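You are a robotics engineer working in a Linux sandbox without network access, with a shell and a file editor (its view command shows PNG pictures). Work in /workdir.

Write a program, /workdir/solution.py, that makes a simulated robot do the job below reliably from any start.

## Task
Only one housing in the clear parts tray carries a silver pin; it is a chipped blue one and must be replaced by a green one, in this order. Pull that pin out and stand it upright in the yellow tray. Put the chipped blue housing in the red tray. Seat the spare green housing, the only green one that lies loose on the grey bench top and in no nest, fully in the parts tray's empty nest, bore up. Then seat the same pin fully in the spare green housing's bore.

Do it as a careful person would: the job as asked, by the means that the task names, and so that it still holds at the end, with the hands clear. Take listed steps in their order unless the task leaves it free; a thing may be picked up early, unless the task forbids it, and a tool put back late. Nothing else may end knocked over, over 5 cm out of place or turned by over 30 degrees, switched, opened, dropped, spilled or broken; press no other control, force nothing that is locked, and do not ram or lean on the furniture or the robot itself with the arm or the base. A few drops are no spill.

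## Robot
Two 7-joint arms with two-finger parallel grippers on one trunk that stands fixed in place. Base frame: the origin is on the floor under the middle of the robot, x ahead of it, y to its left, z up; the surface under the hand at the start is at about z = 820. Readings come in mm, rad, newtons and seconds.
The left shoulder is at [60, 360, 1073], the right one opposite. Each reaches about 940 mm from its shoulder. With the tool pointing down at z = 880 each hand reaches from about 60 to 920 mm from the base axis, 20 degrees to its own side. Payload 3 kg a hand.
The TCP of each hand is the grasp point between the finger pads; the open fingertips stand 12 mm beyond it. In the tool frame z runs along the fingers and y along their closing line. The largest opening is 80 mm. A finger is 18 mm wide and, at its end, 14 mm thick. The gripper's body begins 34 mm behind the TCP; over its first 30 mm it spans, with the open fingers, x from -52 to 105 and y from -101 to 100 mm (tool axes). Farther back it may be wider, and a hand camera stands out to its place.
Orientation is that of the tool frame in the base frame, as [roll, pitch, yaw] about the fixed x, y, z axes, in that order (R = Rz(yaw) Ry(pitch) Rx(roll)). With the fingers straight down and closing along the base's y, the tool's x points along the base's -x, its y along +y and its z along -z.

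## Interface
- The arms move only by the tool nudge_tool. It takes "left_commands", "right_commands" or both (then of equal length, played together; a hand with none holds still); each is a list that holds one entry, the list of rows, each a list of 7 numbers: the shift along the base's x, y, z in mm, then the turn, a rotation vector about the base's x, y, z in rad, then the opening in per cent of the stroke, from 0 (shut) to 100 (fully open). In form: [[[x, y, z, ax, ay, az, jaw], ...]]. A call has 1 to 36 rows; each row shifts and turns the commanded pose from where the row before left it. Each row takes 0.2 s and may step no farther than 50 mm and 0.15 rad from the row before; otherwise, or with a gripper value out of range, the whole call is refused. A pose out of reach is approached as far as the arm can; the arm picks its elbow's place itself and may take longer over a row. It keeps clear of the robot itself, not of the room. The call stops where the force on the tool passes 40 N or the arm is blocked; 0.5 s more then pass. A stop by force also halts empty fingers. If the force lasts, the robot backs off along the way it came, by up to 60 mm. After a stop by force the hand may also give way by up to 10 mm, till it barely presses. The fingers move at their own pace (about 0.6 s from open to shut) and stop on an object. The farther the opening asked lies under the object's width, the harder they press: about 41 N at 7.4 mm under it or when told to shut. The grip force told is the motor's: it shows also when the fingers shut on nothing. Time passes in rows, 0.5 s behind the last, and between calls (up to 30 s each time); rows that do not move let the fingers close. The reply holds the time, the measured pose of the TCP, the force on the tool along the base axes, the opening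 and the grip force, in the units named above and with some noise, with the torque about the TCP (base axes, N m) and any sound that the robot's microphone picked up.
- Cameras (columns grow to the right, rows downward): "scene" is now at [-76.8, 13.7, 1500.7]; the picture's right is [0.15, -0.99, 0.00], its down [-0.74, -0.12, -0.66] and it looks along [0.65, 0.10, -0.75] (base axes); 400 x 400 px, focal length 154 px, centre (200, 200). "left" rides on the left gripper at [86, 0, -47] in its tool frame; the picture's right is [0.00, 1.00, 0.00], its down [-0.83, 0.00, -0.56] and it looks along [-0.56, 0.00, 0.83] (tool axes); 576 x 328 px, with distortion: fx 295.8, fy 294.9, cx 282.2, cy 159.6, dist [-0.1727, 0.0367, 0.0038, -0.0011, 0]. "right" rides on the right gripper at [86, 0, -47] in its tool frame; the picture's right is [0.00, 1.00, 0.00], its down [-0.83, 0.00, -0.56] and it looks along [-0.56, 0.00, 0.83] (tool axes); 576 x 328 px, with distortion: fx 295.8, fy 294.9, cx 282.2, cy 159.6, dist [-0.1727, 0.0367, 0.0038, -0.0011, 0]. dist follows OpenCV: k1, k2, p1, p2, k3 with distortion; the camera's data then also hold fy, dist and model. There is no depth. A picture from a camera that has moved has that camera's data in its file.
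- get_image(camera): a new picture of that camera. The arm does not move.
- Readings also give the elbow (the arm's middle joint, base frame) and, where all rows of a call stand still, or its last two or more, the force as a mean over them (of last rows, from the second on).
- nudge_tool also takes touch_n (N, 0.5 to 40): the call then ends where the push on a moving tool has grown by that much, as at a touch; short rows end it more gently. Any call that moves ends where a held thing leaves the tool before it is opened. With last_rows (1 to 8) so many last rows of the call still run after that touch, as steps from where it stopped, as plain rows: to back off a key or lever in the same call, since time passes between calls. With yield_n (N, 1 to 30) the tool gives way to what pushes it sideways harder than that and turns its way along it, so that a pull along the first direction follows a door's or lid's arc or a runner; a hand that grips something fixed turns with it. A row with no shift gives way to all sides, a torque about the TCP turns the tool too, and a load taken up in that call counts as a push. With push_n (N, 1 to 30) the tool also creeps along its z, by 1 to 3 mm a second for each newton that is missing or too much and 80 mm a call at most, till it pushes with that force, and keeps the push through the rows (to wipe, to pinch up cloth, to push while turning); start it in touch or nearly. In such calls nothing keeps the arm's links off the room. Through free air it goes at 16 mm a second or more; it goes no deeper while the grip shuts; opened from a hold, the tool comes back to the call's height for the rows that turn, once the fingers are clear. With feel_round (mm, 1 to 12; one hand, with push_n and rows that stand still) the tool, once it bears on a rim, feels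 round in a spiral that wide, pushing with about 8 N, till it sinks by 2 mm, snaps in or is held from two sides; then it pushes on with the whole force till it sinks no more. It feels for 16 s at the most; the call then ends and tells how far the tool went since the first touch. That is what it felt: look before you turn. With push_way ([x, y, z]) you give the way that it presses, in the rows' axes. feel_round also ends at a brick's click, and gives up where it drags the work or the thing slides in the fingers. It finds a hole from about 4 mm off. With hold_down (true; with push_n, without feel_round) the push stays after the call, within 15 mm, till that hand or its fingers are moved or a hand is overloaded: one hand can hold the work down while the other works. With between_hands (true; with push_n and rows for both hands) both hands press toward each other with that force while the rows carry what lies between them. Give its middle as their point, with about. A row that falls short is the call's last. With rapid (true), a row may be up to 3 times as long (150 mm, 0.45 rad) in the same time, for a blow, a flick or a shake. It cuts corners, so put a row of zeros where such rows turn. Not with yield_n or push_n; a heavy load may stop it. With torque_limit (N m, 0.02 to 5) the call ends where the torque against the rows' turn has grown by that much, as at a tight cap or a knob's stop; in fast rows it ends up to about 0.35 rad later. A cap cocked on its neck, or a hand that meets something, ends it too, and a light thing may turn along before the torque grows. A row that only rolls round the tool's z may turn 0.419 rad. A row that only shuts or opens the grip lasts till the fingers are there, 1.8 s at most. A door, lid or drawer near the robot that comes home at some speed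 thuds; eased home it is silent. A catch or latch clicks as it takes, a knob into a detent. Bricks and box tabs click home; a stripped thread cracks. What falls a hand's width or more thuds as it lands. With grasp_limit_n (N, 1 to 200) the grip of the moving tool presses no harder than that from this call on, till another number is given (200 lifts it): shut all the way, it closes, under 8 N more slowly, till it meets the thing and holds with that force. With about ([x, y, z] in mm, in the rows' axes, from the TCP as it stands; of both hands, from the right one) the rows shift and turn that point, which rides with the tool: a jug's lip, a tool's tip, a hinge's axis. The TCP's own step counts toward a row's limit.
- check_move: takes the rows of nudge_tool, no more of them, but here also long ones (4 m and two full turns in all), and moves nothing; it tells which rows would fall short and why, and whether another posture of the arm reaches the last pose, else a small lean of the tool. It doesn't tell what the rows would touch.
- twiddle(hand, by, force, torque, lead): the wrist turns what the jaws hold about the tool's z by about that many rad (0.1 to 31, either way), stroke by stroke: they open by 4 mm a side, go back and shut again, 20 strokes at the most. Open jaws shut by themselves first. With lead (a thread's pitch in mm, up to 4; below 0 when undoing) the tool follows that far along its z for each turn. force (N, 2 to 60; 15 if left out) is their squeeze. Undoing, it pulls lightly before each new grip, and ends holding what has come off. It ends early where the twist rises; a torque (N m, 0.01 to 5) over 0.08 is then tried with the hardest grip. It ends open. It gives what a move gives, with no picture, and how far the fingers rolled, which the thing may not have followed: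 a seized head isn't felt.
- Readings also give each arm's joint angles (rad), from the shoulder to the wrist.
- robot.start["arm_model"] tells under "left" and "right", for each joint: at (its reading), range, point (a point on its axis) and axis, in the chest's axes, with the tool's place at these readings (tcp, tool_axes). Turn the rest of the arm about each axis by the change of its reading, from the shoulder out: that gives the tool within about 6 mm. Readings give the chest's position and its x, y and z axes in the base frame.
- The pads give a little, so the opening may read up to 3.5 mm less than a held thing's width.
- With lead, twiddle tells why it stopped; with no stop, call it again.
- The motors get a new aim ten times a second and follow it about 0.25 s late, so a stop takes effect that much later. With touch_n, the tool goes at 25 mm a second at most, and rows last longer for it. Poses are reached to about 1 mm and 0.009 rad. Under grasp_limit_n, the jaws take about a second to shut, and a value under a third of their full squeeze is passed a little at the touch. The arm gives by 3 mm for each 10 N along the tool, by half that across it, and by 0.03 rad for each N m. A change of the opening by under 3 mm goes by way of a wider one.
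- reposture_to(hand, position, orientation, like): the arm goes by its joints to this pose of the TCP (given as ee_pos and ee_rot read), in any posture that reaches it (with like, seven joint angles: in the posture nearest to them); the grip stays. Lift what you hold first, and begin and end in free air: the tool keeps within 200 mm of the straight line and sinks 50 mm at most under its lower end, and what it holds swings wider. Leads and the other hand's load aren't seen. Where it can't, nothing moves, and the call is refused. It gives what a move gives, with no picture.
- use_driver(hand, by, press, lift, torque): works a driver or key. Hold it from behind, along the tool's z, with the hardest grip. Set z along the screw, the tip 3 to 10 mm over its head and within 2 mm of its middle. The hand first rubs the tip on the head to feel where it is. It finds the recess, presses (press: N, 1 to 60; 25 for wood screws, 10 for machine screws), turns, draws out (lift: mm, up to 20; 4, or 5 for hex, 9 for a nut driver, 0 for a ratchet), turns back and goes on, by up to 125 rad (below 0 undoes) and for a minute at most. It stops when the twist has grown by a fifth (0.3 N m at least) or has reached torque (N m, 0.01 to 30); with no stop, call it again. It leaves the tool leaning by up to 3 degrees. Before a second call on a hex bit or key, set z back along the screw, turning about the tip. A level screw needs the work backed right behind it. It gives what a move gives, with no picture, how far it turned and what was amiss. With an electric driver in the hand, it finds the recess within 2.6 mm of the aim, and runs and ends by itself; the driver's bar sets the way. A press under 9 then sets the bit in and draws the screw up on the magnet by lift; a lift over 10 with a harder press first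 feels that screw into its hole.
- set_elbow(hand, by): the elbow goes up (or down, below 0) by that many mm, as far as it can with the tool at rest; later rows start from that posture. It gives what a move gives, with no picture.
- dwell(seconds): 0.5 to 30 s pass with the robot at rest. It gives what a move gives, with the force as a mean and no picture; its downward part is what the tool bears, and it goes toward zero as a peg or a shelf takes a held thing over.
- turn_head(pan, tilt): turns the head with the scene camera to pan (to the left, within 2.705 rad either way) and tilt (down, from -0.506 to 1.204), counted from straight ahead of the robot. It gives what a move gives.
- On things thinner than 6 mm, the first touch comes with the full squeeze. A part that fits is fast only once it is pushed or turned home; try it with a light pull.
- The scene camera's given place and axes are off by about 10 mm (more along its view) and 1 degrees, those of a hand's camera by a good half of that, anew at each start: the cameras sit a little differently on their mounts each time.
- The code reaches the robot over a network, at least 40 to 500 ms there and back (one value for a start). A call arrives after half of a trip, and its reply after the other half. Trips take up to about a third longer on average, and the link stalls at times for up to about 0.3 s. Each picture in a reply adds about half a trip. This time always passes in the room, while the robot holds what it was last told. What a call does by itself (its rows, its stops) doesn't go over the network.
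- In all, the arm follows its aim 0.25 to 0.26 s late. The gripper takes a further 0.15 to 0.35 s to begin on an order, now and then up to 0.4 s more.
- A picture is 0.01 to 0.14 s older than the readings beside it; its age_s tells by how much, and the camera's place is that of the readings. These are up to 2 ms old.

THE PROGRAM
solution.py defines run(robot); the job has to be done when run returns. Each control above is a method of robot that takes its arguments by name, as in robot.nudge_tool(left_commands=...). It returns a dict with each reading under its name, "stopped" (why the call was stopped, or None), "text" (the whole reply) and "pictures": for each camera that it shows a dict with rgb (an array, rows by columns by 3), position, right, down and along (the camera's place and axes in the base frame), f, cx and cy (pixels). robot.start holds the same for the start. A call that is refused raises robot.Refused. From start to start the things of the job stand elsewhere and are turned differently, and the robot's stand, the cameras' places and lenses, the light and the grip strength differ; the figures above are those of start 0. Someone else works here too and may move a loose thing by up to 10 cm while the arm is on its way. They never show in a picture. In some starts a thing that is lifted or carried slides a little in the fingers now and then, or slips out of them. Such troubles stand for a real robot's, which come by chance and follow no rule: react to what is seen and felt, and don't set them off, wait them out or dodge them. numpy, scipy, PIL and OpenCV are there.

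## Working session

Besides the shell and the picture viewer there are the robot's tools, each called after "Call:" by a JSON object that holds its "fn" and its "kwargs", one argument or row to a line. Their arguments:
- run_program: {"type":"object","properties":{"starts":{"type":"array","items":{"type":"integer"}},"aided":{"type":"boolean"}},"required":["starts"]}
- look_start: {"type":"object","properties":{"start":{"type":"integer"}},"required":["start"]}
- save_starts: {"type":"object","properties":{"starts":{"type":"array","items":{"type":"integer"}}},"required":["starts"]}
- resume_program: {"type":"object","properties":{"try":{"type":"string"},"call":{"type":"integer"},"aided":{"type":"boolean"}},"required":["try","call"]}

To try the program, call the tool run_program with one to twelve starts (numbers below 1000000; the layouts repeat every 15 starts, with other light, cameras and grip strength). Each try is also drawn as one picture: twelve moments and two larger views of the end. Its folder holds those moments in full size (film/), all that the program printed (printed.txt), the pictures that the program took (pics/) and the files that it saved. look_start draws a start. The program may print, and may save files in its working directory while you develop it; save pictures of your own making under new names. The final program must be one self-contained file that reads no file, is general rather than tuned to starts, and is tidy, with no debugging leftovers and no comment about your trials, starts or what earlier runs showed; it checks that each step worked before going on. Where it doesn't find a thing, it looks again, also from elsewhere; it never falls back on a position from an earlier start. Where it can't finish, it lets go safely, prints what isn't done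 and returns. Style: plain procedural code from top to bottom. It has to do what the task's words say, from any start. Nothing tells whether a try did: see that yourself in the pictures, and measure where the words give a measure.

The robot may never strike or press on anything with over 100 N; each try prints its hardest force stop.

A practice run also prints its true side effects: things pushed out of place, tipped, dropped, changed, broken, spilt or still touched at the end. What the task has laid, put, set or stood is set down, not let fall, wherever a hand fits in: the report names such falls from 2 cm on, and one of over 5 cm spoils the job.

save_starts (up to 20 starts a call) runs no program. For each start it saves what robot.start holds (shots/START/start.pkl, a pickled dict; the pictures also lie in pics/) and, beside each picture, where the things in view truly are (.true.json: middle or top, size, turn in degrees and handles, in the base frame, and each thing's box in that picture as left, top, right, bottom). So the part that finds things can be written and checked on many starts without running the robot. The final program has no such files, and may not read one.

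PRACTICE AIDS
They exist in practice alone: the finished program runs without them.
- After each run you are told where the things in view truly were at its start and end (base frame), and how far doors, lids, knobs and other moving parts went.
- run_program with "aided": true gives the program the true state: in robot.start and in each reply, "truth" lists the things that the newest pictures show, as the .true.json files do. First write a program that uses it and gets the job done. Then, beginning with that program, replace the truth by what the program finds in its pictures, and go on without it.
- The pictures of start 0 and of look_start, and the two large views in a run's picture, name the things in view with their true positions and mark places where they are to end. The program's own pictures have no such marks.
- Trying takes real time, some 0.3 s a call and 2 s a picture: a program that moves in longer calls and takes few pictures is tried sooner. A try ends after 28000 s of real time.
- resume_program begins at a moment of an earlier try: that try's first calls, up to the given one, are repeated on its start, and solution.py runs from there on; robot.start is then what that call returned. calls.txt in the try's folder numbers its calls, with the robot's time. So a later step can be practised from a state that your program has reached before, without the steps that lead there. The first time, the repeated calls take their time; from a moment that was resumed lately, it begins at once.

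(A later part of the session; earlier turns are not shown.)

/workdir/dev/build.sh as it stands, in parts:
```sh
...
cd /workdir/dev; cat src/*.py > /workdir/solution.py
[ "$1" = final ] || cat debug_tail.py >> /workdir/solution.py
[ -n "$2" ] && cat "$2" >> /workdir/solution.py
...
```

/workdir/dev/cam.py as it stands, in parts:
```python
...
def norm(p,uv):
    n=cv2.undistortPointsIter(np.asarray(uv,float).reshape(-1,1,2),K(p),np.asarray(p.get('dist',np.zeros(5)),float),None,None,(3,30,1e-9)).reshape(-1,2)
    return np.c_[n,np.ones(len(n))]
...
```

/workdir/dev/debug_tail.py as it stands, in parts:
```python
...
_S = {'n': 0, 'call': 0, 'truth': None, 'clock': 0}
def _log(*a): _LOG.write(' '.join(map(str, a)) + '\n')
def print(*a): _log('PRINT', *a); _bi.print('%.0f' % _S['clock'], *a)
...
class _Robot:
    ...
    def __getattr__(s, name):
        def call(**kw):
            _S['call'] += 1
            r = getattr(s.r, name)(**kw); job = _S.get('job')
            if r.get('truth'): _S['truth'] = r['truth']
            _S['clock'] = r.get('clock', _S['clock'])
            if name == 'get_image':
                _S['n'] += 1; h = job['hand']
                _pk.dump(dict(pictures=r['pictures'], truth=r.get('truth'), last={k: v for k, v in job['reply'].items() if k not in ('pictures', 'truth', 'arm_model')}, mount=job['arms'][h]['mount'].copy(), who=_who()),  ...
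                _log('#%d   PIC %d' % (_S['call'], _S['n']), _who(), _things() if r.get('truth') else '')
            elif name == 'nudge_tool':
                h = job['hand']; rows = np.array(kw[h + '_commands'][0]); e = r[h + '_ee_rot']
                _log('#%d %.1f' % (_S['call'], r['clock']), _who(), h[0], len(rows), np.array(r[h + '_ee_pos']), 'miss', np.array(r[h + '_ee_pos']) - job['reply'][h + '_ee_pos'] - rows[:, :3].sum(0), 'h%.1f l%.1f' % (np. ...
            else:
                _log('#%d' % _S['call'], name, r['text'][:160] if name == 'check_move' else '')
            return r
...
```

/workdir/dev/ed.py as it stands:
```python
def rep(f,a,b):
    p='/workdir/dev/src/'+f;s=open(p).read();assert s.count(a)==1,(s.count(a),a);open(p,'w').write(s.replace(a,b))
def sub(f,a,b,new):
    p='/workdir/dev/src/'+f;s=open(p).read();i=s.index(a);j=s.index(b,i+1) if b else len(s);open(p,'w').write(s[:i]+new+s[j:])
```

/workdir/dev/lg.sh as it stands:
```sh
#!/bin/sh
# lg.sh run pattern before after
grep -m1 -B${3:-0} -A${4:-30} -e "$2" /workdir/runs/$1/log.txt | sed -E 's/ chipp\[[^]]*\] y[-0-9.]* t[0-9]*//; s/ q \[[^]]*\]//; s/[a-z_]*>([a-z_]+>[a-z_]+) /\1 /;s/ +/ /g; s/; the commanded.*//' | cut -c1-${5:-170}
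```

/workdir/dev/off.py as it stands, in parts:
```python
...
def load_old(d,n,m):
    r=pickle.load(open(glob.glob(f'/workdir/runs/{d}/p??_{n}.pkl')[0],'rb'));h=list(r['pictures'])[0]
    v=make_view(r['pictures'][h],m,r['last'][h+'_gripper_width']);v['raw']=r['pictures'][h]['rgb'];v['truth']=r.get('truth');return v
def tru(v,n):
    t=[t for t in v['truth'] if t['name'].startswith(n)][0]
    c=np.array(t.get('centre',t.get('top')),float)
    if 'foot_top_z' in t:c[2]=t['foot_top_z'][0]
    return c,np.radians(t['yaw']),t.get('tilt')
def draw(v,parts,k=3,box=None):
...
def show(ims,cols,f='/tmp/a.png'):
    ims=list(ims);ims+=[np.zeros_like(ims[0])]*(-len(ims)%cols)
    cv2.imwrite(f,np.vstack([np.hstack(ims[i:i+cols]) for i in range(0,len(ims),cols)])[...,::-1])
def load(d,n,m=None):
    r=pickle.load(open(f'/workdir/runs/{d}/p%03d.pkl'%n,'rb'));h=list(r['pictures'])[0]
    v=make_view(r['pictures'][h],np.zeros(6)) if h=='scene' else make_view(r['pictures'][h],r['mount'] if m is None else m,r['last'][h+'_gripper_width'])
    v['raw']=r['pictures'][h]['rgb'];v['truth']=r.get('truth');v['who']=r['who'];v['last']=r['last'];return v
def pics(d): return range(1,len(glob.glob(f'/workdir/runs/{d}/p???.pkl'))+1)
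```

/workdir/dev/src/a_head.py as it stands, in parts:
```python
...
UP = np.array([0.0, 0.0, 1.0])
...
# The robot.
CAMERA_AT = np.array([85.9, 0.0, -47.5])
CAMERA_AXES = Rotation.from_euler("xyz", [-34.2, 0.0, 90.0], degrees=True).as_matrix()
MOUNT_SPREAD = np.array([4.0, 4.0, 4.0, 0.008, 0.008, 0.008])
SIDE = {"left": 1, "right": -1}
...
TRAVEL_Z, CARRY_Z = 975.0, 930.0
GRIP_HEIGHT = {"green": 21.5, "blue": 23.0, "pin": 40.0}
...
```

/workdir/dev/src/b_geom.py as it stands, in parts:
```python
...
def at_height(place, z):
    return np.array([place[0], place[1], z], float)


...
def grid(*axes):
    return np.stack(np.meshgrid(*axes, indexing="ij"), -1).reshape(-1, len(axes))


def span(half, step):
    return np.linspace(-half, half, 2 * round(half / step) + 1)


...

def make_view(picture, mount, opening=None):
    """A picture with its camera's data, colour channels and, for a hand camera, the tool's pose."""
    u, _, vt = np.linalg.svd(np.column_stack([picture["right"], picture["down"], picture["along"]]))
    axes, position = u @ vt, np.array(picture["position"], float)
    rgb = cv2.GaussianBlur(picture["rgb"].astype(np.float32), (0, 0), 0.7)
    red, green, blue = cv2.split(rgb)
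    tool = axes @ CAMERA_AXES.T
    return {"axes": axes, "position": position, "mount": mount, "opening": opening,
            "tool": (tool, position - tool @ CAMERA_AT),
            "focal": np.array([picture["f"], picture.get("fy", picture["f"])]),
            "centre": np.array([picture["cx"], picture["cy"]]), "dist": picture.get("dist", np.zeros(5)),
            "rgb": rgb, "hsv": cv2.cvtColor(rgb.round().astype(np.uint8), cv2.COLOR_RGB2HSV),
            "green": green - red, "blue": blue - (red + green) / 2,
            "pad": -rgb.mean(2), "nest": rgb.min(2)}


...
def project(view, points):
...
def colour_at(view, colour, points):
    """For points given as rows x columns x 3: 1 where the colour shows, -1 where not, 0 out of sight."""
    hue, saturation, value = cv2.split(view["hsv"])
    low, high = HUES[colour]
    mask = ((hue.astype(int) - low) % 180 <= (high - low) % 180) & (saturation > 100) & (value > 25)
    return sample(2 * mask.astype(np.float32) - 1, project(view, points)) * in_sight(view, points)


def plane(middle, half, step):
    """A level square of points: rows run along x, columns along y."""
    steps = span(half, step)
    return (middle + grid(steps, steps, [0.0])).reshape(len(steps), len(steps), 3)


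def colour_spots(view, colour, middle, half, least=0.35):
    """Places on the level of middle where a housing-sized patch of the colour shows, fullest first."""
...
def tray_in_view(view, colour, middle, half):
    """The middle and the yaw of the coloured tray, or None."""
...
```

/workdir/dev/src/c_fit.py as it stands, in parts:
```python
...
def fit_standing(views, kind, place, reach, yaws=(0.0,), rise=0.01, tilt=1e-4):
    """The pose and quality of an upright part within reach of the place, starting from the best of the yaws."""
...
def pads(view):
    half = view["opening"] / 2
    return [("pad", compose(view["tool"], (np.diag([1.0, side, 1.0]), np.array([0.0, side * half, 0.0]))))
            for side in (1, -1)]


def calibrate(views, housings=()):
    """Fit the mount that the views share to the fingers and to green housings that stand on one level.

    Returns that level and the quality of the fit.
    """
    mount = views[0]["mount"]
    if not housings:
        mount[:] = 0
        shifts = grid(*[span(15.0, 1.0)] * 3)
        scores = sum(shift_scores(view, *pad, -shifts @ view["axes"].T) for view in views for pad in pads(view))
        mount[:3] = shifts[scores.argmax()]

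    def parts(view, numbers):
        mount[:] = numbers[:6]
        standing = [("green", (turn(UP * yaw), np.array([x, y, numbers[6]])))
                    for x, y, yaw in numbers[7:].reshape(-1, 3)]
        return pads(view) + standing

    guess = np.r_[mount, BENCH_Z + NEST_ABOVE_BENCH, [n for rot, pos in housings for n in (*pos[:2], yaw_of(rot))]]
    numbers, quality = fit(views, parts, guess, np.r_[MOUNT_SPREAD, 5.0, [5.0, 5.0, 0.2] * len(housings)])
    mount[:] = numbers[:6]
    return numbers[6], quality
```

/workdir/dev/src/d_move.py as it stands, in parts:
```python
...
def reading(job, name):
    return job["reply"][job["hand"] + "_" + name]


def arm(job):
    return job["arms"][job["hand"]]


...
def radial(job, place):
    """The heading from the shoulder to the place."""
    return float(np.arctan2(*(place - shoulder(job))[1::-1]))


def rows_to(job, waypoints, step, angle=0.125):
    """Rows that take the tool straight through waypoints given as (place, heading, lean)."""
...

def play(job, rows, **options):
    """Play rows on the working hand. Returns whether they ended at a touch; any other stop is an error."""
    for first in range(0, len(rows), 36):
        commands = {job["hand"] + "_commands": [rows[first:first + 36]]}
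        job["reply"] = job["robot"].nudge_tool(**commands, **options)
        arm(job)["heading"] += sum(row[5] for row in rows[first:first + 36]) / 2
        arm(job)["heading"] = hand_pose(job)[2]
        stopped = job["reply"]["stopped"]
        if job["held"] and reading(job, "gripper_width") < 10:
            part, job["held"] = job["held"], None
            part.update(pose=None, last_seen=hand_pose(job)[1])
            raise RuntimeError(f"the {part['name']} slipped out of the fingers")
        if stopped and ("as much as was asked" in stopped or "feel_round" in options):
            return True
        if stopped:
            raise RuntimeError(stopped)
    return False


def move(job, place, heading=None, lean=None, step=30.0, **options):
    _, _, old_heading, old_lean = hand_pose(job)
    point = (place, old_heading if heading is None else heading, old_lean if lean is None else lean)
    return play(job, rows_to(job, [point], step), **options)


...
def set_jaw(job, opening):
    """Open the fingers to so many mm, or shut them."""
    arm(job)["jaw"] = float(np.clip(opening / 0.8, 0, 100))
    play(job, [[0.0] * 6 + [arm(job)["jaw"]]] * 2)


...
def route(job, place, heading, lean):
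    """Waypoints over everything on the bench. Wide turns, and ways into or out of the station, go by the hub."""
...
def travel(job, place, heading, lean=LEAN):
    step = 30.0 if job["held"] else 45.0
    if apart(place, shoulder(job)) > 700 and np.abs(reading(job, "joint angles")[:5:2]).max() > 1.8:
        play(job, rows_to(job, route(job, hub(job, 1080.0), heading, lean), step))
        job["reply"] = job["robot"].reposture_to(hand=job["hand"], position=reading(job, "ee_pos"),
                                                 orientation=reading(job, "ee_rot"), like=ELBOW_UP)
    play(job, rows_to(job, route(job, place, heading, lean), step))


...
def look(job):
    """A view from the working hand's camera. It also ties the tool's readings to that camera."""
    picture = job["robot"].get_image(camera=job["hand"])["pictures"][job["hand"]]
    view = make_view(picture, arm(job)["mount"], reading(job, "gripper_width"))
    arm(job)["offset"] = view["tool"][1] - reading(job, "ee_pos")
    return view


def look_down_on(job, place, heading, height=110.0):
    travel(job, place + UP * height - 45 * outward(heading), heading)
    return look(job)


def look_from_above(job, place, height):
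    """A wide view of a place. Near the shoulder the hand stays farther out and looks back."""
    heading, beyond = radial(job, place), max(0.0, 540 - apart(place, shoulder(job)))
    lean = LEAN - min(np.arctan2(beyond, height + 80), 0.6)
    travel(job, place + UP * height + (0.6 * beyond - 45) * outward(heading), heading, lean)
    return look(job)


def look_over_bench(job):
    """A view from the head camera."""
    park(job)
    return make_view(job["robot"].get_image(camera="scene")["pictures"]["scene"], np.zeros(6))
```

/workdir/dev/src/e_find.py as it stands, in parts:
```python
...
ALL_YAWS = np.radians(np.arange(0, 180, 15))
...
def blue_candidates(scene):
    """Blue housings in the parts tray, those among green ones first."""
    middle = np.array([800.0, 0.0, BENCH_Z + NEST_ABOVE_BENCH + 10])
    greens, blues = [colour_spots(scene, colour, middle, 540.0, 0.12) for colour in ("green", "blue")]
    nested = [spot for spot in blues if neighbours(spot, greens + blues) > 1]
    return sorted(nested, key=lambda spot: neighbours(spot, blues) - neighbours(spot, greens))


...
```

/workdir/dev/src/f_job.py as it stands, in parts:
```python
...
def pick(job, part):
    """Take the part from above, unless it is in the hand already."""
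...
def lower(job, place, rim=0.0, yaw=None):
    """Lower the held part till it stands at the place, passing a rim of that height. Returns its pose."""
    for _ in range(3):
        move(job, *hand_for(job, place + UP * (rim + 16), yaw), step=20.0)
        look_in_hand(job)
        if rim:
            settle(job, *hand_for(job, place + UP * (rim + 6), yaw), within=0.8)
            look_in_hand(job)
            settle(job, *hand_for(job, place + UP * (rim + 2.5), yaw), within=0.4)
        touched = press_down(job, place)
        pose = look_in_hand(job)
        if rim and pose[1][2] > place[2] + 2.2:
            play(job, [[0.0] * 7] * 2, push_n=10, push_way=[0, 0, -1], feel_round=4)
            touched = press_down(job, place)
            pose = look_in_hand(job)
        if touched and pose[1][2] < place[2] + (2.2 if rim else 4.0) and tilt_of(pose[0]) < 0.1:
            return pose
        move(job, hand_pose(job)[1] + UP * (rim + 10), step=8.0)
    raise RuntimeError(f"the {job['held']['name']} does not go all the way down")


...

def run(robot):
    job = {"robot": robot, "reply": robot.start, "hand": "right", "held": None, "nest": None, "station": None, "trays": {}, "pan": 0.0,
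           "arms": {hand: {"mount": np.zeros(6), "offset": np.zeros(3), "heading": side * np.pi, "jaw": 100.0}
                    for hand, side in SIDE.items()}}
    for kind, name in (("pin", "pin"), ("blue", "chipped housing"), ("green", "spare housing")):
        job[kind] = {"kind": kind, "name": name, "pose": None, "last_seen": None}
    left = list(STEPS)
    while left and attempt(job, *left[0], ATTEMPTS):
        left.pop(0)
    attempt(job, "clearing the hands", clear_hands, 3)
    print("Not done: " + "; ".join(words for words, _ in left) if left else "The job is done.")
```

```bash
cd /workdir/dev; ./lg.sh 010_start7 "blue_cand" 0 36 170; grep -h "cal z" ../runs/010_*/log.txt | awk 'NR%2==0' | cut -c9-80
```

```text
 blue_candidates [] [([824., 126., 897.]), ([ 752., -132., 897.]), ([ 941., -129., 897.]), ([ 755., -294., 897.]), ([ 950., -288., 897.]), ([ 845., -129., 897.]), ([ 755.
#5 14.7 inned_housing>look_from_above>travel l 19 [ 762.2 141.5 1067.2] miss [ 0.4 -3.5 0.2] h-16.9 l28.6 F [-1.2, -1.1, 0.6] w 80.0 
#6 PIC 2 inspect>look_from_above short[871, 129, 911] y-90.0 t0 spare[342, -19, 830] y-51.0 t0
 cal z 887.0 q 1.00 [ 4.1 -1.3 -14. ] [0.9 1.3 0.9]
 fit seated pin x1 [870.7 130. 887. ] yaw 11.9 tilt 0.0 q 0.89 
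#7 17.2 d_pinned_housing>look_down_on>travel l 3 [ 825.6 142.5 1001.7] miss [-1.5 3.4 -0.7] h-15.7 l29.4 F [-0.3, 0.4, 0.7] w 80.0 
#8 PIC 3 inspect>look_down_on short[871, 129, 911] y-90.0 t0 spare[342, -19, 830] y-51.0 t0
#9 18.9 inspect>travel l 3 [870.7 130.3 970.6] miss [-0.2 1. 0. ] h-15.7 l29.0 F [-0.2, 0.5, 0.5] w 80.0 
#10 PIC 4 find_pinned_housing>inspect short[871, 129, 911] y-90.0 t0 spare[342, -19, 830] y-51.0 t0
 fit green x1 [773.7 50.3 887. ] yaw 89.2 tilt 0.0 q 0.92 
 fit green x1 [773.3 129.5 887. ] yaw 89.4 tilt 0.0 q 0.82 
 fit green x1 [871.7 50.6 887. ] yaw 91.3 tilt 0.0 q 0.93 
 cal z 882.9 q 0.95 [ 3.2 -1.9 -13.8] [-5.5 8. -0.6]
 fit seated pin x3 [870.7 129.6 882.9] yaw -9.2 tilt 0.0 q 0.85 
 fit nest x2 [870.9 128.9 882.9] yaw 90.3 tilt 0.0 q 0.92 
#11 23.6 pick>travel l 3 [870.6 130.4 968.1] miss [-0.2 1.1 1. ] h-16.0 l29.1 F [-0.5, -0.2, -0.1] w 37.2 
#12 PIC 5 pick>look_again short[871, 129, 911] y-90.0 t0 spare[342, -19, 830] y-51.0 t0
 fit seated pin x1 [870.8 129.7 882.9] yaw 2.9 tilt 0.0 q 0.86 
#13 25.2 stand_pin_in_yellow_tray>settle>move l 1 [871.7 128.1 954.8] miss [ 0.7 -0.9 1. ] h-16.0 l29.2 F [-0.1, 0.1, 0.4] w 37.2 
#14 26.9 pick>move l 5 [871.3 129.3 933.3] miss [ 0.3 0.3 -1.5] h-15.7 l28.7 F [0.3, 0.5, -0.3] w 37.2 
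#15 PIC 6 pick>look_again short[871, 129, 911] y-90.0 t0 spare[342, -19, 830] y-51.0 t0
 fit seated pin x1 [871. 129.8 882.9] yaw 12.5 tilt 0.0 q 0.79 
#16 28.3 stand_pin_in_yellow_tray>settle>move l 1 [871.1 129.4 934.4] miss [-0.4 0.4 0.6] h-16.0 l29.1 F [-0.9, 0.4, -0.2] w 37.2 
#17 29.9 pick>move l 4 [872.1 128.2 928.2] miss [ 0.6 -0.8 0.4] h-16.1 l29.1 F [0.8, 0.0, 0.4] w 37.2 
#18 31.4 pick>set_jaw l 2 [872.1 128.1 928.4] miss [ 0. -0.1 0.2] h-15.5 l29.1 F [-0.1, -0.1, 0.4] w 24.1 
#19 32.9 pick>move l 4 [872.6 128.3 957.9] miss [ 0.5 0.2 -0.5] h-16.0 l29.0 F [0.2, 0.5, -1.0] w 24.1 
 tray_in_view ['yellow'] (([560., 140., 824.]), np.float64(0.0))
#20 37.4 in_yellow_tray>look_down_on>travel l 13 [530.2 174.5 978.8] miss [-1.3 0.9 -0.1] h-50.3 l28.8 F [0.6, 0.3, 0.7] w 24.1 
#21 PIC 7 find_tray>look_down_on short[529, 176, 962] y-125.0 t0 spare[342, -19, 830] y-51.0 t0
 tray_in_view ['yellow'] (([588., 144., 824.]), np.float64(0.0))
#22 39.8 stand_pin_in_yellow_tray>travel l 5 [588.4 142.3 930.5] miss [-0.1 -0.1 1.3] h-50.3 l28.9 F [-0.4, 0.6, -1.1] w 24.1 
#23 41.1 lower>move l 3 [588.5 141.2 884.4] miss [-0. -1.2 -0.8] h-50.3 l29.5 F [0.0, -0.1, -0.6] w 24.1 
#24 PIC 8 lower>look_in_hand short[588, 142, 867] y-125.0 t0 spare[342, -19, 830] y-51.0 t0
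 fit pin x1 [586.8 143.8 835.6] yaw -21.8 tilt 1.1 q 0.89 [-23.4 0.1 37. ]
#25 43.7 lower>press_down l 7 [588. 140.4 866.1] miss [-0.5 -0.8 -0.8] h-50.3 l29.5 F [-0.2, 0.0, -0.6] w 24.1 
#26 PIC 9 lower>look_in_hand short[587, 142, 849] y-125.0 t0 spare[342, -19, 830] y-51.0 t0
 fit pin x1 [586.7 143. 817.5] yaw -21.7 tilt 1.4 q 0.81 [-23.2 0. 37.1]
cal z 887.0 q 0.95 [-4.7 -1.6  1.9] [ 2.5  2.5 -9.7]
cal z 887.6 q 0.95 [ 1.7 -3.8 -6.3] [ 2.2  6.7 -1.6]
cal z 886.4 q 0.92 [-3.   6.3 10. ] [-4.3 -0.2 -9.4]
cal z 890.8 q 0.83 [-1.5 -5.2  4.5] [-14.8  27.8 -21.4]
cal z 886.8 q 0.94 [-0.2 -2.3  3.8] [-3.1 -7.9  2.3]
cal z 886.2 q 0.95 [-1.  -2.4  3.8] [-4.5 -2.3 -0.2]
cal z 887.5 q 0.88 [ 3.2 -4.5  4.2] [-5.6 -9.4 -6.2]
cal z 886.7 q 0.93 [  0.8  -1.4 -11.1] [-10.9  -7.    9.7]
cal z 886.7 q 0.96 [-0.8  4.1 -3.6] [-9.7  8.3 -0.9]
cal z 885.6 q 0.94 [-0.5 -0.7 -5.5] [4.7 5.9 4.1]
cal z 885.5 q 0.93 [-0.7 -1.2 -5.3] [-0.3  7.   3.3]
cal z 887.0 q 0.85 [-0.  -0.4 -5.7] [8.1 2.1 5.1]
cal z 885.9 q 0.95 [-1.  -1.  -5.4] [1.4 9.4 2.6]
cal z 887.0 q 0.96 [1.8 4.8 2.1] [-1.1  1.5 -6.5]
cal z 887.9 q 0.94 [0.2 0.5 3.7] [  4.6  -6.5 -16.6]
cal z 887.5 q 0.95 [ 0.5  1.3 10.7] [-3.8  3.8 -4.6]
cal z 882.9 q 0.95 [  3.2  -1.9 -13.8] [-5.5  8.  -0.6]
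cal z 887.5 q 0.95 [-3.6  2.3  2.8] [-6.7  2.9 -9.7]
```

```bash
cd /workdir/dev; cat > /tmp/t.py <<'E'
exec(open('off.py').read())
for d in ['010_start7','010_start13','010_start3','010_start0']:
    o=[]
    for n in pics(d):
        v=load(d,n)
        if v['opening'] is None: continue
        h='left' if np.linalg.norm(v['tool'][1]-v['last']['left_ee_pos'])<50 else 'right'
        R=Rotation.from_euler('xyz',v['last'][h+'_ee_rot']).as_matrix()
        o.append(np.r_[v['tool'][1]-v['last'][h+'_ee_pos'],1e3*Rotation.from_matrix(R.T@v['tool'][0]).as_rotvec()])
    print(d);print(np.array(o)[:12:2].round(1))
E
python3 /tmp/t.py
```

```text
010_start7
[[ 0.2  3.2 -5.4  2.5  1.8 -2.8]
 [-0.2  0.3 -4.2 -0.   0.4 -1.4]
 [-0.5  0.8 -4.9 -0.6 -0.7 -0.6]
 [-0.3  0.9 -5.1 -1.  -1.2 -0.2]
 [-0.5  1.  -4.6 -1.   0.2 -0.3]
 [-0.3  0.7 -5.1 -0.3 -1.2 -0.5]]
010_start13
[[ 0.3  1.6 -0.7  1.3 -0.4 -3.8]
 [-0.3  0.1  0.5 -0.8  1.1 -1.1]
 [ 0.3  0.1 -0.4 -1.6  0.  -0.9]
 [ 0.5 -0.1 -0.8 -1.2 -1.2 -0. ]
 [ 0.4  0.1 -0.5 -1.2  0.5 -0.9]
 [-0.4  0.8 -0.1 -0.   1.2 -1. ]]
010_start3
[[-0.  -1.  -0.1  1.1  0.5  1.3]
 [ 0.2  0.3 -0.2 -0.  -1.4  1.1]
 [-0.1 -0.3 -0.3 -1.1 -1.3  1.8]
 [-0.2 -1.2 -0.2 -2.4 -0.9  2.4]
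 [-0.2 -0.6 -0.1 -0.4 -0.6  1.9]
 [-0.9 -0.4 -0.8 -0.5 -0.6  2.6]]
010_start0
[[ 0.3  0.2  0.2  0.9  0.2 -1.4]
 [ 0.5  0.6  0.3 -0.2  2.6 -1.8]
 [ 0.3  0.6  0.1 -0.3  1.8 -1.2]
 [ 0.5  0.4 -0.   1.7  0.9 -0.2]
 [ 0.5  0.7  0.2 -0.2  2.4 -2. ]
 [ 0.6 -0.  -0.9  1.4  1.  -1.3]]
```

```bash
cd /workdir/dev; cat > /tmp/t.py <<'E'
exec(open('off.py').read())
for s in range(15):
    r=pickle.load(open(f'/workdir/shots/{s}/start.pkl','rb'));o=[]
    for h in ('left','right'):
        p=r['pictures'][h];R=Rotation.from_euler('xyz',r[h+'_ee_rot']).as_matrix()
        o+=list(R.T@(np.array(p['position'])-r[h+'_ee_pos']))+[p['f']]
    print(s,np.round(o,1))
d='010_start7'
for n in pics(d):
    v=load(d,n)
    if n in (1,2,3,8,20,40): print(n,v['who'],v['position'],v['last']['left_ee_pos'],v['last']['left_ee_rot'])
E
python3 /tmp/t.py
```

```text
0 [ 85.4   0.4 -47.8 295.8  85.6  -0.4 -46.6 295.8]
1 [ 85.6   0.9 -48.1 295.8  85.3  -0.5 -47.  295.8]
2 [ 86.   -0.5 -47.8 295.8  86.2   0.8 -47.2 295.8]
3 [ 85.   -0.1 -47.8 295.8  86.   -0.6 -47.2 295.8]
4 [ 86.    0.7 -47.8 295.8  85.4  -0.1 -47.3 295.8]
5 [ 86.5   0.1 -47.9 295.8  85.5   0.8 -46.7 295.8]
6 [ 85.2  -0.5 -48.  295.8  86.2  -0.1 -47.1 295.8]
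7 [ 82.5   0.5 -43.8 295.8  85.2  -0.5 -46.8 295.8]
8 [ 85.1   0.6 -47.8 295.8  85.5  -0.4 -47.2 295.8]
9 [ 85.3   0.7 -47.7 295.8  85.3  -0.4 -46.9 295.8]
10 [ 86.1  -0.5 -47.4 295.8  86.2   0.1 -47.2 295.8]
11 [ 85.4  -0.2 -47.8 295.8  86.4   0.1 -47.  295.8]
12 [ 85.9   0.2 -48.  295.8  85.3   0.3 -47.4 295.8]
13 [ 86.1   0.2 -47.8 295.8  85.4   0.  -47.1 295.8]
14 [ 85.9   0.5 -47.9 295.8  85.2   0.  -46.6 295.8]
1 find_pinned_housing>look_over_bench [ -72.6   -0.1 1505.3] [400.2, 539.4, 1129.4] [3.14, 0.0, 1.043]
2 find_pinned_housing>inspect>look_from_above [ 812.8  129.7 1144.7] [762.2, 141.5, 1067.2] [3.138, -0.499, -0.295]
3 find_pinned_housing>inspect>look_down_on [ 875.   129.1 1079.6] [825.6, 142.5, 1001.7] [-3.138, -0.513, -0.274]
8 stand_pin_in_yellow_tray>lower>look_in_hand [621.1 102.5 962.9] [588.5, 141.2, 884.4] [-3.14, -0.515, -0.878]
20 stand_pin_in_yellow_tray>lower>look_in_hand [625.9  99.2 944. ] [590.9, 139.9, 867.4] [-3.141, -0.473, -0.869]
40 stand_pin_in_yellow_tray>lower>look_in_hand [623.9 102.4 965.6] [590.2, 142.0, 887.6] [3.138, -0.497, -0.876]
```

```bash
cd /workdir/dev; cat > /tmp/t.py <<'E'
exec(open('off.py').read())
d='010_start13';ims=[]
for n,m in ((2,[1.5,-4.2,3.9,-.0018,.0041,-.012]),(2,[-1,-2.4,3.8,-.0045,-.0023,0]),(4,[-1.5,-5.2,4.5,-.0148,.0278,-.0214]),(4,[-1,-2.4,3.8,-.0045,-.0023,0])):
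    v=load(d,n,np.array(m,float));ims.append(draw(v,pads(v),2)[:,:])
ims=[cv2.resize(i,None,fx=.62,fy=.62,interpolation=cv2.INTER_AREA) for i in ims]
show(ims,2)
E
python3 /tmp/t.py; ./lg.sh 010_start13 "blue_cand" 0 16 150
```

```text
 blue_candidates [] [([860., 153., 897.]), ([ 965., -108., 897.]), ([ 770., -108., 897.]), ([ 767., -267., 897.]), ([ 965., -267., 897.]), ([ 866., -1
#5 14.2 inned_housing>look_from_above>travel l 19 [ 794.6 167. 1066.2] miss [-2.5 -2.3 -0.8] h-14.8 l28.8 F [-0.5, -0.8, 1.2] w 80.0 
#6 PIC 2 inspect>look_from_above short[871, 129, 911] y-90.0 t0 spare[294, 43, 830] y138.0 t0
 cal z 887.0 q 0.73 [ 1.5 -4.2 3.9] [ -1.8 4.1 -12. ]
 fit seated pin x1 [872.1 130.5 887. ] yaw -9.8 tilt 0.0 q 0.97 
#7 16.4 d_pinned_housing>look_down_on>travel l 2 [830.1 143.6 996.5] miss [ 1.7 2.5 -1.2] h-15.4 l29.1 F [0.2, 1.2, -0.4] w 80.0 
#8 PIC 3 inspect>look_down_on short[871, 129, 911] y-90.0 t0 spare[294, 43, 830] y138.0 t0
#9 17.8 inspect>travel l 3 [873.3 129.9 966.4] miss [ 1. -0.1 1.5] h-15.9 l29.0 F [1.0, 0.3, -0.1] w 80.0 
#10 PIC 4 find_pinned_housing>inspect short[871, 129, 911] y-90.0 t0 spare[294, 43, 830] y138.0 t0
 fit green x1 [773.8 48. 887. ] yaw 90.4 tilt 0.0 q 0.97 
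 fit green x1 [773.2 128.5 887. ] yaw 89.6 tilt 0.0 q 0.95 
 fit green x1 [873.3 49.2 887. ] yaw 90.9 tilt 0.0 q 0.96 
 cal z 890.8 q 0.83 [-1.5 -5.2 4.5] [-14.8 27.8 -21.4]
 fit seated pin x3 [870.3 129.5 890.8] yaw -43.4 tilt 0.0 q 0.58 
 fit nest x2 [870.4 127.5 890.8] yaw 91.2 tilt 0.0 q 0.46 
#11 26.1 _pinned_housing>inspect>park>travel l 22 [ 399.4 539.5 1128.9] miss [-0.9 -0.4 -0.6] h60.2 l-0.1 F [-0.2, -0.9, -0.2] w 80.0 
#12 30.8 inned_housing>look_from_above>travel r 19 [ 902.8 -126. 1069.2] miss [ 0.4 -0.6 2.2] h15.4 l28.8 F [0.7, -0.8, -0.1] w 80.0 
```

View /tmp/a.png

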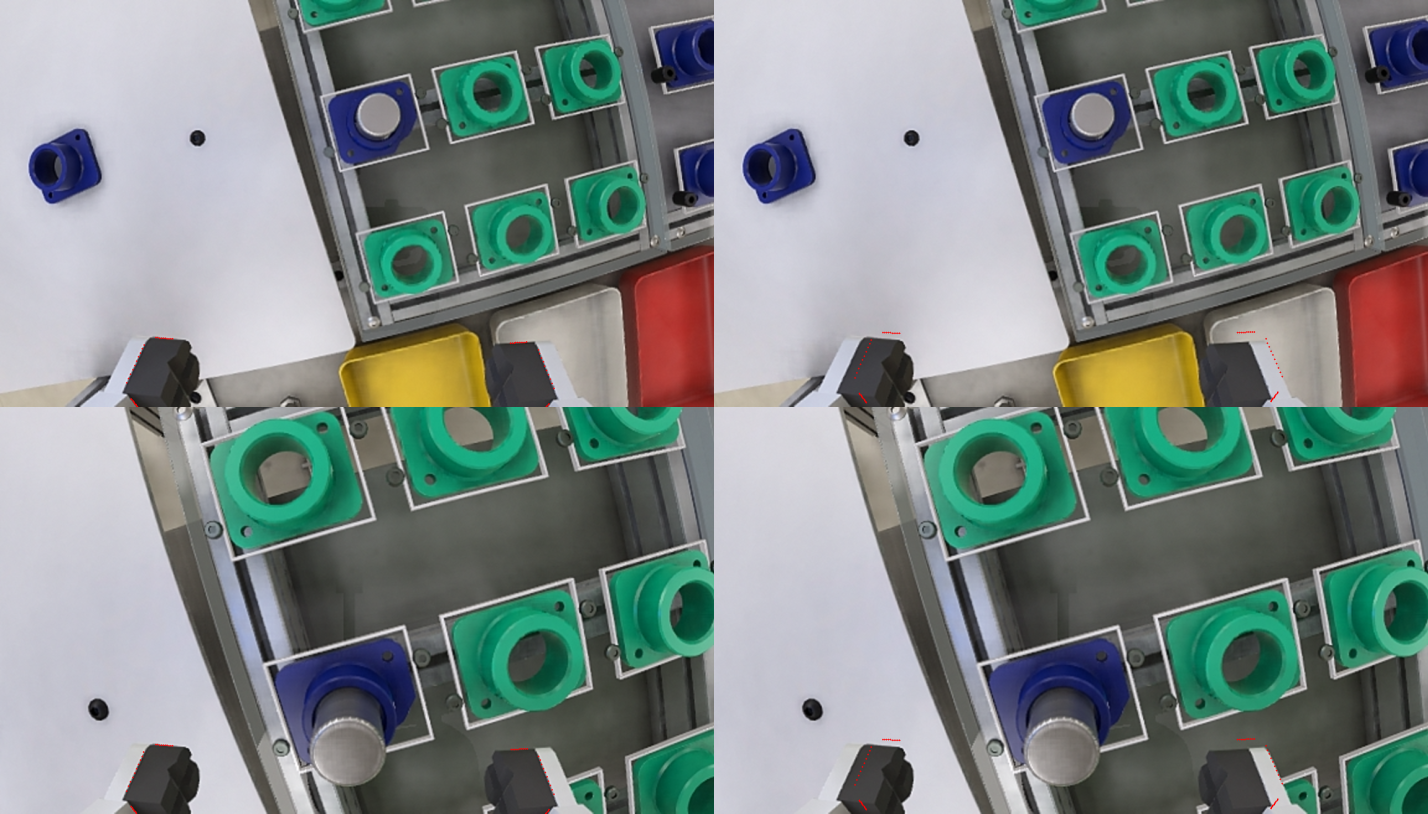

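```bash
cd /workdir/dev; cat > /tmp/t.py <<'E'
exec(open('off.py').read())
_fit=fit
for d in ['010_start13','010_start0','010_start3','010_start7','010_start12']:
  for reaches in ((4,2.5,1.5),(8,5,3,1.5),(6,6,4,2.5,1.5)):
    m=np.zeros(6)
    ns=[n for n in pics(d) if 'inspect' in load(d,n)['who']]
    ns=ns[-3:] if d=='010_start3' else ns[:3]
    views=[load(d,n,m) for n in ns]
    fit=_fit
    calibrate(views[:1]);m0=m.copy()
    place=at_height(tru(views[0],'short')[0],887)
    greens = [fit_standing(views[:1], "green", at_height(other, 887), 10.0, ALL_YAWS) for other in colour_spots(views[0], "green", place + UP * 10, 120.0)]
    fit=lambda v,p,g,s,r=reaches:_fit(v,p,g,s,r)
    t=time.time();lv,q=calibrate(views,[p for p,q in greens if q>.4]);fit=_fit
    print(d,reaches,len(greens),m0[:3],round(lv,1),round(q,2),m[:3],m[3:]*1e3,round(fit_standing(views,'seated pin',at_height(place,lv),6.)[1],2),round(time.time()-t,1))
E
python3 /tmp/t.py
```

```text
010_start13 (4, 2.5, 1.5) 3 [ 1.47 -4.19  3.93] 890.8 0.82 [-1.53 -5.26  4.46] [-14.83  28.12 -21.51] 0.58 2.0
010_start13 (8, 5, 3, 1.5) 3 [ 1.47 -4.19  3.93] 890.9 0.82 [-1.5  -5.22  4.44] [-14.35  27.9  -21.45] 0.57 2.2
010_start13 (6, 6, 4, 2.5, 1.5) 3 [ 1.47 -4.19  3.93] 890.8 0.82 [-1.49 -5.24  4.45] [-14.65  27.88 -21.35] 0.59 2.7
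010_start0 (4, 2.5, 1.5) 5 [-5.7  -1.59  2.  ] 887.0 0.95 [-4.72 -1.59  1.92] [ 2.43  2.58 -9.75] 0.93 2.6
010_start0 (8, 5, 3, 1.5) 5 [-5.7  -1.59  2.  ] 887.1 0.95 [-4.71 -1.58  1.92] [ 2.44  2.53 -9.74] 0.93 3.1
010_start0 (6, 6, 4, 2.5, 1.5) 5 [-5.7  -1.59  2.  ] 887.0 0.95 [-4.71 -1.59  1.92] [ 2.43  2.51 -9.77] 0.93 3.6
010_start3 (4, 2.5, 1.5) 5 [-0.73 -0.72 -5.55] 885.9 0.95 [-1.   -1.03 -5.39] [1.36 9.45 2.61] 0.95 2.7
010_start3 (8, 5, 3, 1.5) 5 [-0.73 -0.72 -5.55] 885.9 0.95 [-0.99 -1.02 -5.39] [1.45 9.45 2.61] 0.95 2.8
010_start3 (6, 6, 4, 2.5, 1.5) 5 [-0.73 -0.72 -5.55] 885.9 0.95 [-0.99 -1.02 -5.39] [1.44 9.4  2.62] 0.95 3.3
010_start7 (4, 2.5, 1.5) 3 [  4.07  -1.26 -14.04] 883.0 0.95 [  3.18  -1.9  -13.83] [-5.32  8.06 -0.6 ] 0.85 1.6
010_start7 (8, 5, 3, 1.5) 3 [  4.07  -1.26 -14.04] 883.0 0.95 [  3.17  -1.91 -13.83] [-5.35  8.11 -0.63] 0.86 1.7
010_start7 (6, 6, 4, 2.5, 1.5) 3 [  4.07  -1.26 -14.04] 883.0 0.95 [  3.2   -1.91 -13.83] [-5.39  7.94 -0.53] 0.86 2.4
010_start12 (4, 2.5, 1.5) 3 [-2.31  7.06  9.69] 886.5 0.92 [-3.02  6.33 10.03] [-4.36  0.13 -9.54] 0.88 1.6
010_start12 (8, 5, 3, 1.5) 3 [-2.31  7.06  9.69] 886.4 0.92 [-3.    6.34 10.03] [-4.35  0.04 -9.46] 0.89 1.8
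010_start12 (6, 6, 4, 2.5, 1.5) 3 [-2.31  7.06  9.69] 886.5 0.91 [-3.01  6.34 10.03] [-4.28  0.07 -9.48] 0.88 2.3
```

```bash
cd /workdir/dev; cat > /tmp/t.py <<'E'
exec(open('off.py').read())
d='010_start13'
for n in (2,3,4,11,12,13,14):
    r=pickle.load(open(f'/workdir/runs/{d}/p%03d.pkl'%n,'rb'));p=list(r['pictures'].values())[0]
    v=load(d,n,np.array([3.2,-4.5,4.2,-.0056,-.0094,-.0062]))
    print(n,r['who'],list(r['pictures']),p.get('age_s'),end=' ')
    if v['opening'] is None: print();continue
    for c in ((772,129),(871,49)):
        pose,q=fit_standing([v],'green',np.array([*c,887.5]),8.,[np.pi/2]);print(pose[1],round(q,2),end=' ')
    print()
print(list(p))
E
python3 /tmp/t.py
```

```text
2 find_pinned_housing>inspect>look_from_above ['left'] 0.131 [773.08 130.77 887.5 ] 0.95 [872.17  51.59 887.5 ] 0.96 
3 find_pinned_housing>inspect>look_down_on ['left'] 0.118 [772.02 129.15 887.5 ] 0.95 [870.81  49.56 887.5 ] 0.96 
4 find_pinned_housing>inspect ['left'] 0.121 [764.  121.  887.5] 0.0 [870.68  49.05 887.5 ] 0.96 
11 find_pinned_housing>look_over_bench ['scene'] 0.132 
12 find_pinned_housing>inspect>look_from_above ['left'] 0.12 [771.72 129.39 887.5 ] 0.95 [870.8   49.69 887.5 ] 0.96 
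13 find_pinned_housing>inspect>look_down_on ['left'] 0.114 [772.01 129.61 887.5 ] 0.99 [870.78  50.19 887.5 ] 0.97 
14 find_pinned_housing>inspect ['left'] 0.12 [764.  121.  887.5] 0.0 [870.67  49.33 887.5 ] 0.95 
['position', 'right', 'down', 'along', 'f', 'cx', 'cy', 'fy', 'dist', 'model', 'age_s', 'rgb']
```

```bash
cd /workdir/dev; cat > /tmp/t.py <<'E'
exec(open('off.py').read())
ims=[]
for d in sorted(glob.glob('/workdir/runs/010_*')+glob.glob('/workdir/runs/008_*')):
    d=d.split('/')[-1];v=load(d,1);Ny=tru(v,'chipped')[0][1]
    middle = np.array([800.0, 0.0, 897.])
    pts=plane(middle,540.,3.);disc=cv2.getStructuringElement(cv2.MORPH_ELLIPSE,(21,21)).astype(np.float32)
    sh=cv2.GaussianBlur(cv2.filter2D(np.maximum(colour_at(v,'blue',pts),0),-1,disc/disc.sum()),(0,0),1.5)
    near=np.linalg.norm(pts-(871,Ny,897),axis=2)<70
    c=blue_candidates(v)
    print(d,round(sh[near].max(),2),c[0][:2]-(871,Ny))
    p=project(v,np.array([871,Ny,897.])).astype(int)
    ims.append(cv2.resize(v['raw'][p[1]-16:p[1]+16,p[0]-20:p[0]+30],None,fx=5,fy=5,interpolation=cv2.INTER_NEAREST))
show(ims,6)
E
python3 /tmp/t.py
```

```text
008_start0 0.28 [58. 18.]
008_start10 0.21 [16. 30.]
008_start11 0.17 [-29. -23.]
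008_start3 0.21 [13. 17.]
008_start9 0.39 [25. -8.]
010_start0 0.18 [55. 15.]
010_start1 0.35 [-50.  -7.]
010_start12 0.12 [-2. 16.]
010_start13 0.17 [-11.  24.]
010_start14 0.26 [ 10. -10.]
010_start2 0.24 [28. 24.]
010_start3 0.11 [ 127. -253.]
010_start4 0.36 [25. 12.]
010_start5 0.24 [-17.  -3.]
010_start6 0.21 [-17.  -9.]
010_start7 0.14 [-47.  -3.]
010_start8 0.13 [ 7. -5.]
```

View /tmp/a.png

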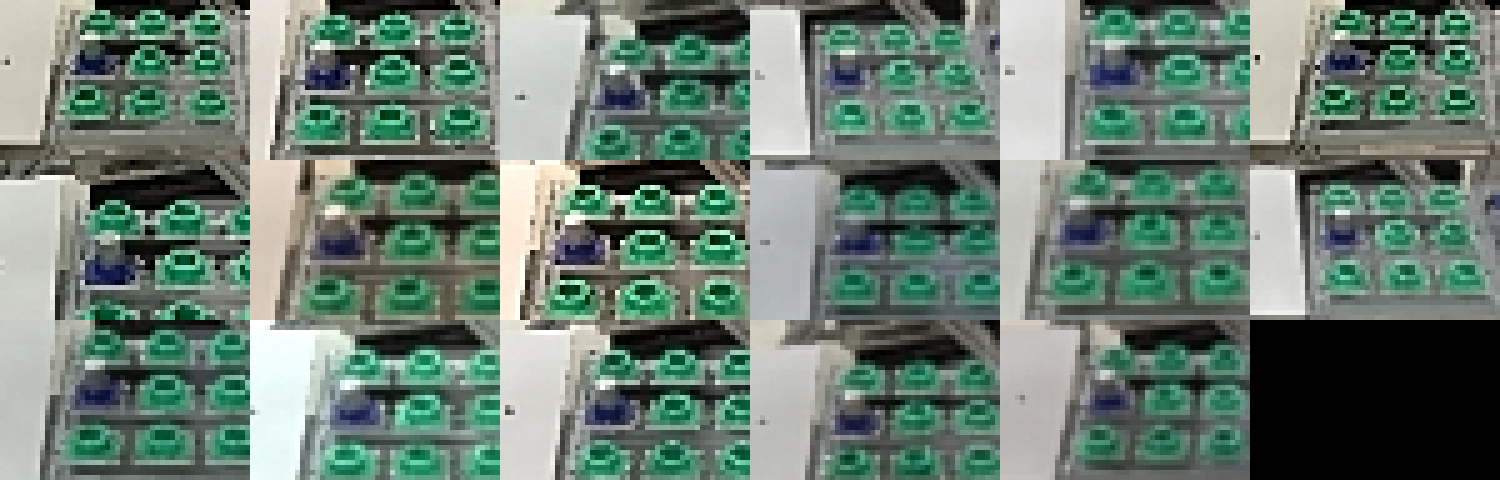

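```bash
cd /workdir/dev; python3 - <<'E'
from ed import *
rep('a_head.py','CAMERA_AT = np.array([85.9, 0.0, -47.5])\n','')
rep('b_geom.py','def make_view(picture, mount, opening=None):','def make_view(picture, mount, opening=None, camera_at=np.zeros(3)):')
rep('b_geom.py','tool @ CAMERA_AT','tool @ camera_at')
rep('c_fit.py','shifts = grid(*[span(15.0, 1.0)] * 3)','shifts = grid(span(15.0, 1.0), span(15.0, 1.0), span(26.0, 1.0))')
rep('d_move.py','view = make_view(picture, arm(job)["mount"], reading(job, "gripper_width"))','view = make_view(picture, arm(job)["mount"], reading(job, "gripper_width"), arm(job)["camera_at"])')
rep('d_move.py','''    play(job, rows_to(job, route(job, place, heading, lean), step))
''','''    play(job, rows_to(job, route(job, place, heading, lean), step) + still(job, 4))
''')
rep('d_move.py','''    play(job, [[0.0] * 6 + [arm(job)["jaw"]]] * 2)''','''    play(job, still(job, 2))''')
rep('d_move.py','''def play(job,''','''def still(job, count):
    return [[0.0] * 6 + [arm(job)["jaw"]]] * count


def play(job,''')
rep('e_find.py','''    greens, blues = [colour_spots(scene, colour, middle, 540.0, 0.12) for colour in ("green", "blue")]''','''    greens, blues = colour_spots(scene, "green", middle, 540.0, 0.12), colour_spots(scene, "blue", middle, 540.0, 0.04)''')
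rep('f_job.py','play(job, [[0.0] * 7] * 2, push_n','play(job, still(job, 2), push_n')
sub('f_job.py','def run(robot):','    for kind, name in','''def new_arm(start, hand):
    rot = Rotation.from_euler("xyz", start[hand + "_ee_rot"]).as_matrix()
    camera_at = (np.array(start["pictures"][hand]["position"]) - start[hand + "_ee_pos"]) @ rot
    return {"camera_at": camera_at, "mount": np.zeros(6), "offset": np.zeros(3),
            "heading": SIDE[hand] * np.pi, "jaw": 100.0}


def run(robot):
    job = {"robot": robot, "reply": robot.start, "arms": {hand: new_arm(robot.start, hand) for hand in SIDE},
           "hand": "right", "held": None, "nest": None, "station": None, "trays": {}, "pan": 0.0}
''')
s=open('debug_tail.py').read()
s=s.replace("mount=job['arms'][h]['mount'].copy(),","mount=job['arms'][h]['mount'].copy(), camera_at=job['arms'][h]['camera_at'], nest=job['nest'], trays=dict(job['trays']),")
open('debug_tail.py','w').write(s)
s=open('off.py').read()
s=s.replace("r['last'][h+'_gripper_width'])\n    v['raw']","r['last'][h+'_gripper_width'],r.get('camera_at',np.array([85.9,0,-47.5])))\n    v['nest_pose']=r.get('nest');v['trays']=r.get('trays');v['raw']")
open('off.py','w').write(s)
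E
cat > h_collect.py <<'E'

# ---- dev harness: drop things and photograph them
def _truth(name):
    return [t for t in _S['truth'] or [] if t['name'].startswith(name)]
def _collect(job):
    rng = np.random.default_rng(int(abs(job['robot'].start['left_ee_pos'][0] * 1000)))
    Ny = job['nest'][1][1]
    y = tray_in_view(job['scene'], 'yellow', np.array([480., 0, 820]), 560.)[0]
    spots = {'yellow': y, 'white': np.array([590, Ny - 124, 0]), 'bench': np.array([360, Ny - 230, 0]), 'parts': np.array([810, Ny - 50, 0]), 'gap': np.array([700, Ny - 50, 0])}
    for kind, name, where in (('pin', 'short', ['yellow', 'yellow', 'white', 'bench', 'bench', 'parts']), ('blue', 'chipp', ['white', 'bench', 'parts', 'gap']), ('green', 'spare', ['bench', 'bench', 'yellow', 'white'])):
        part = job[kind]
        try:
            pick(job, part)
            w = where[rng.integers(len(where))]
            p = at_height(spots[w] + rng.uniform(-35, 35, 3), CARRY_Z + GRIP_HEIGHT[kind])
            h = radial(job, p)
            travel(job, p + UP * 15 * (kind != 'pin'), h)
            if kind != 'pin' and w in ('bench', 'white', 'yellow'): move(job, p + UP * 25, h, rng.uniform(-0.3, 0.2))
            job['held'] = None; arm(job)['jaw'] = 100.
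            play(job, [[-4., 0, 0, 0, 0, 0, 100.]] * 4 + still(job, 6))
            look_from_above(job, at_height(p, 830), 230.)
            t = _truth(name)
            if not t:
                look_over_bench(job); t = _truth(name)
            _log('DROP', kind, w, t)
            c = np.array(t[0]['centre'], float)
            look_from_above(job, at_height(c, c[2] - 12), 150.)
            look_down_on(job, at_height(c, c[2] - 12), radial(job, c) + SIDE[job['hand']] * (0.8 if c[0] < 700 else 0), 110.)
        except (RuntimeError, IndexError) as e:
            print(kind, repr(e))
            job['held'] = None
STEPS = STEPS[:1] + [('collect', _collect)]
E
./build.sh dev h_collect.py
```

```text
990 /workdir/solution.py
```

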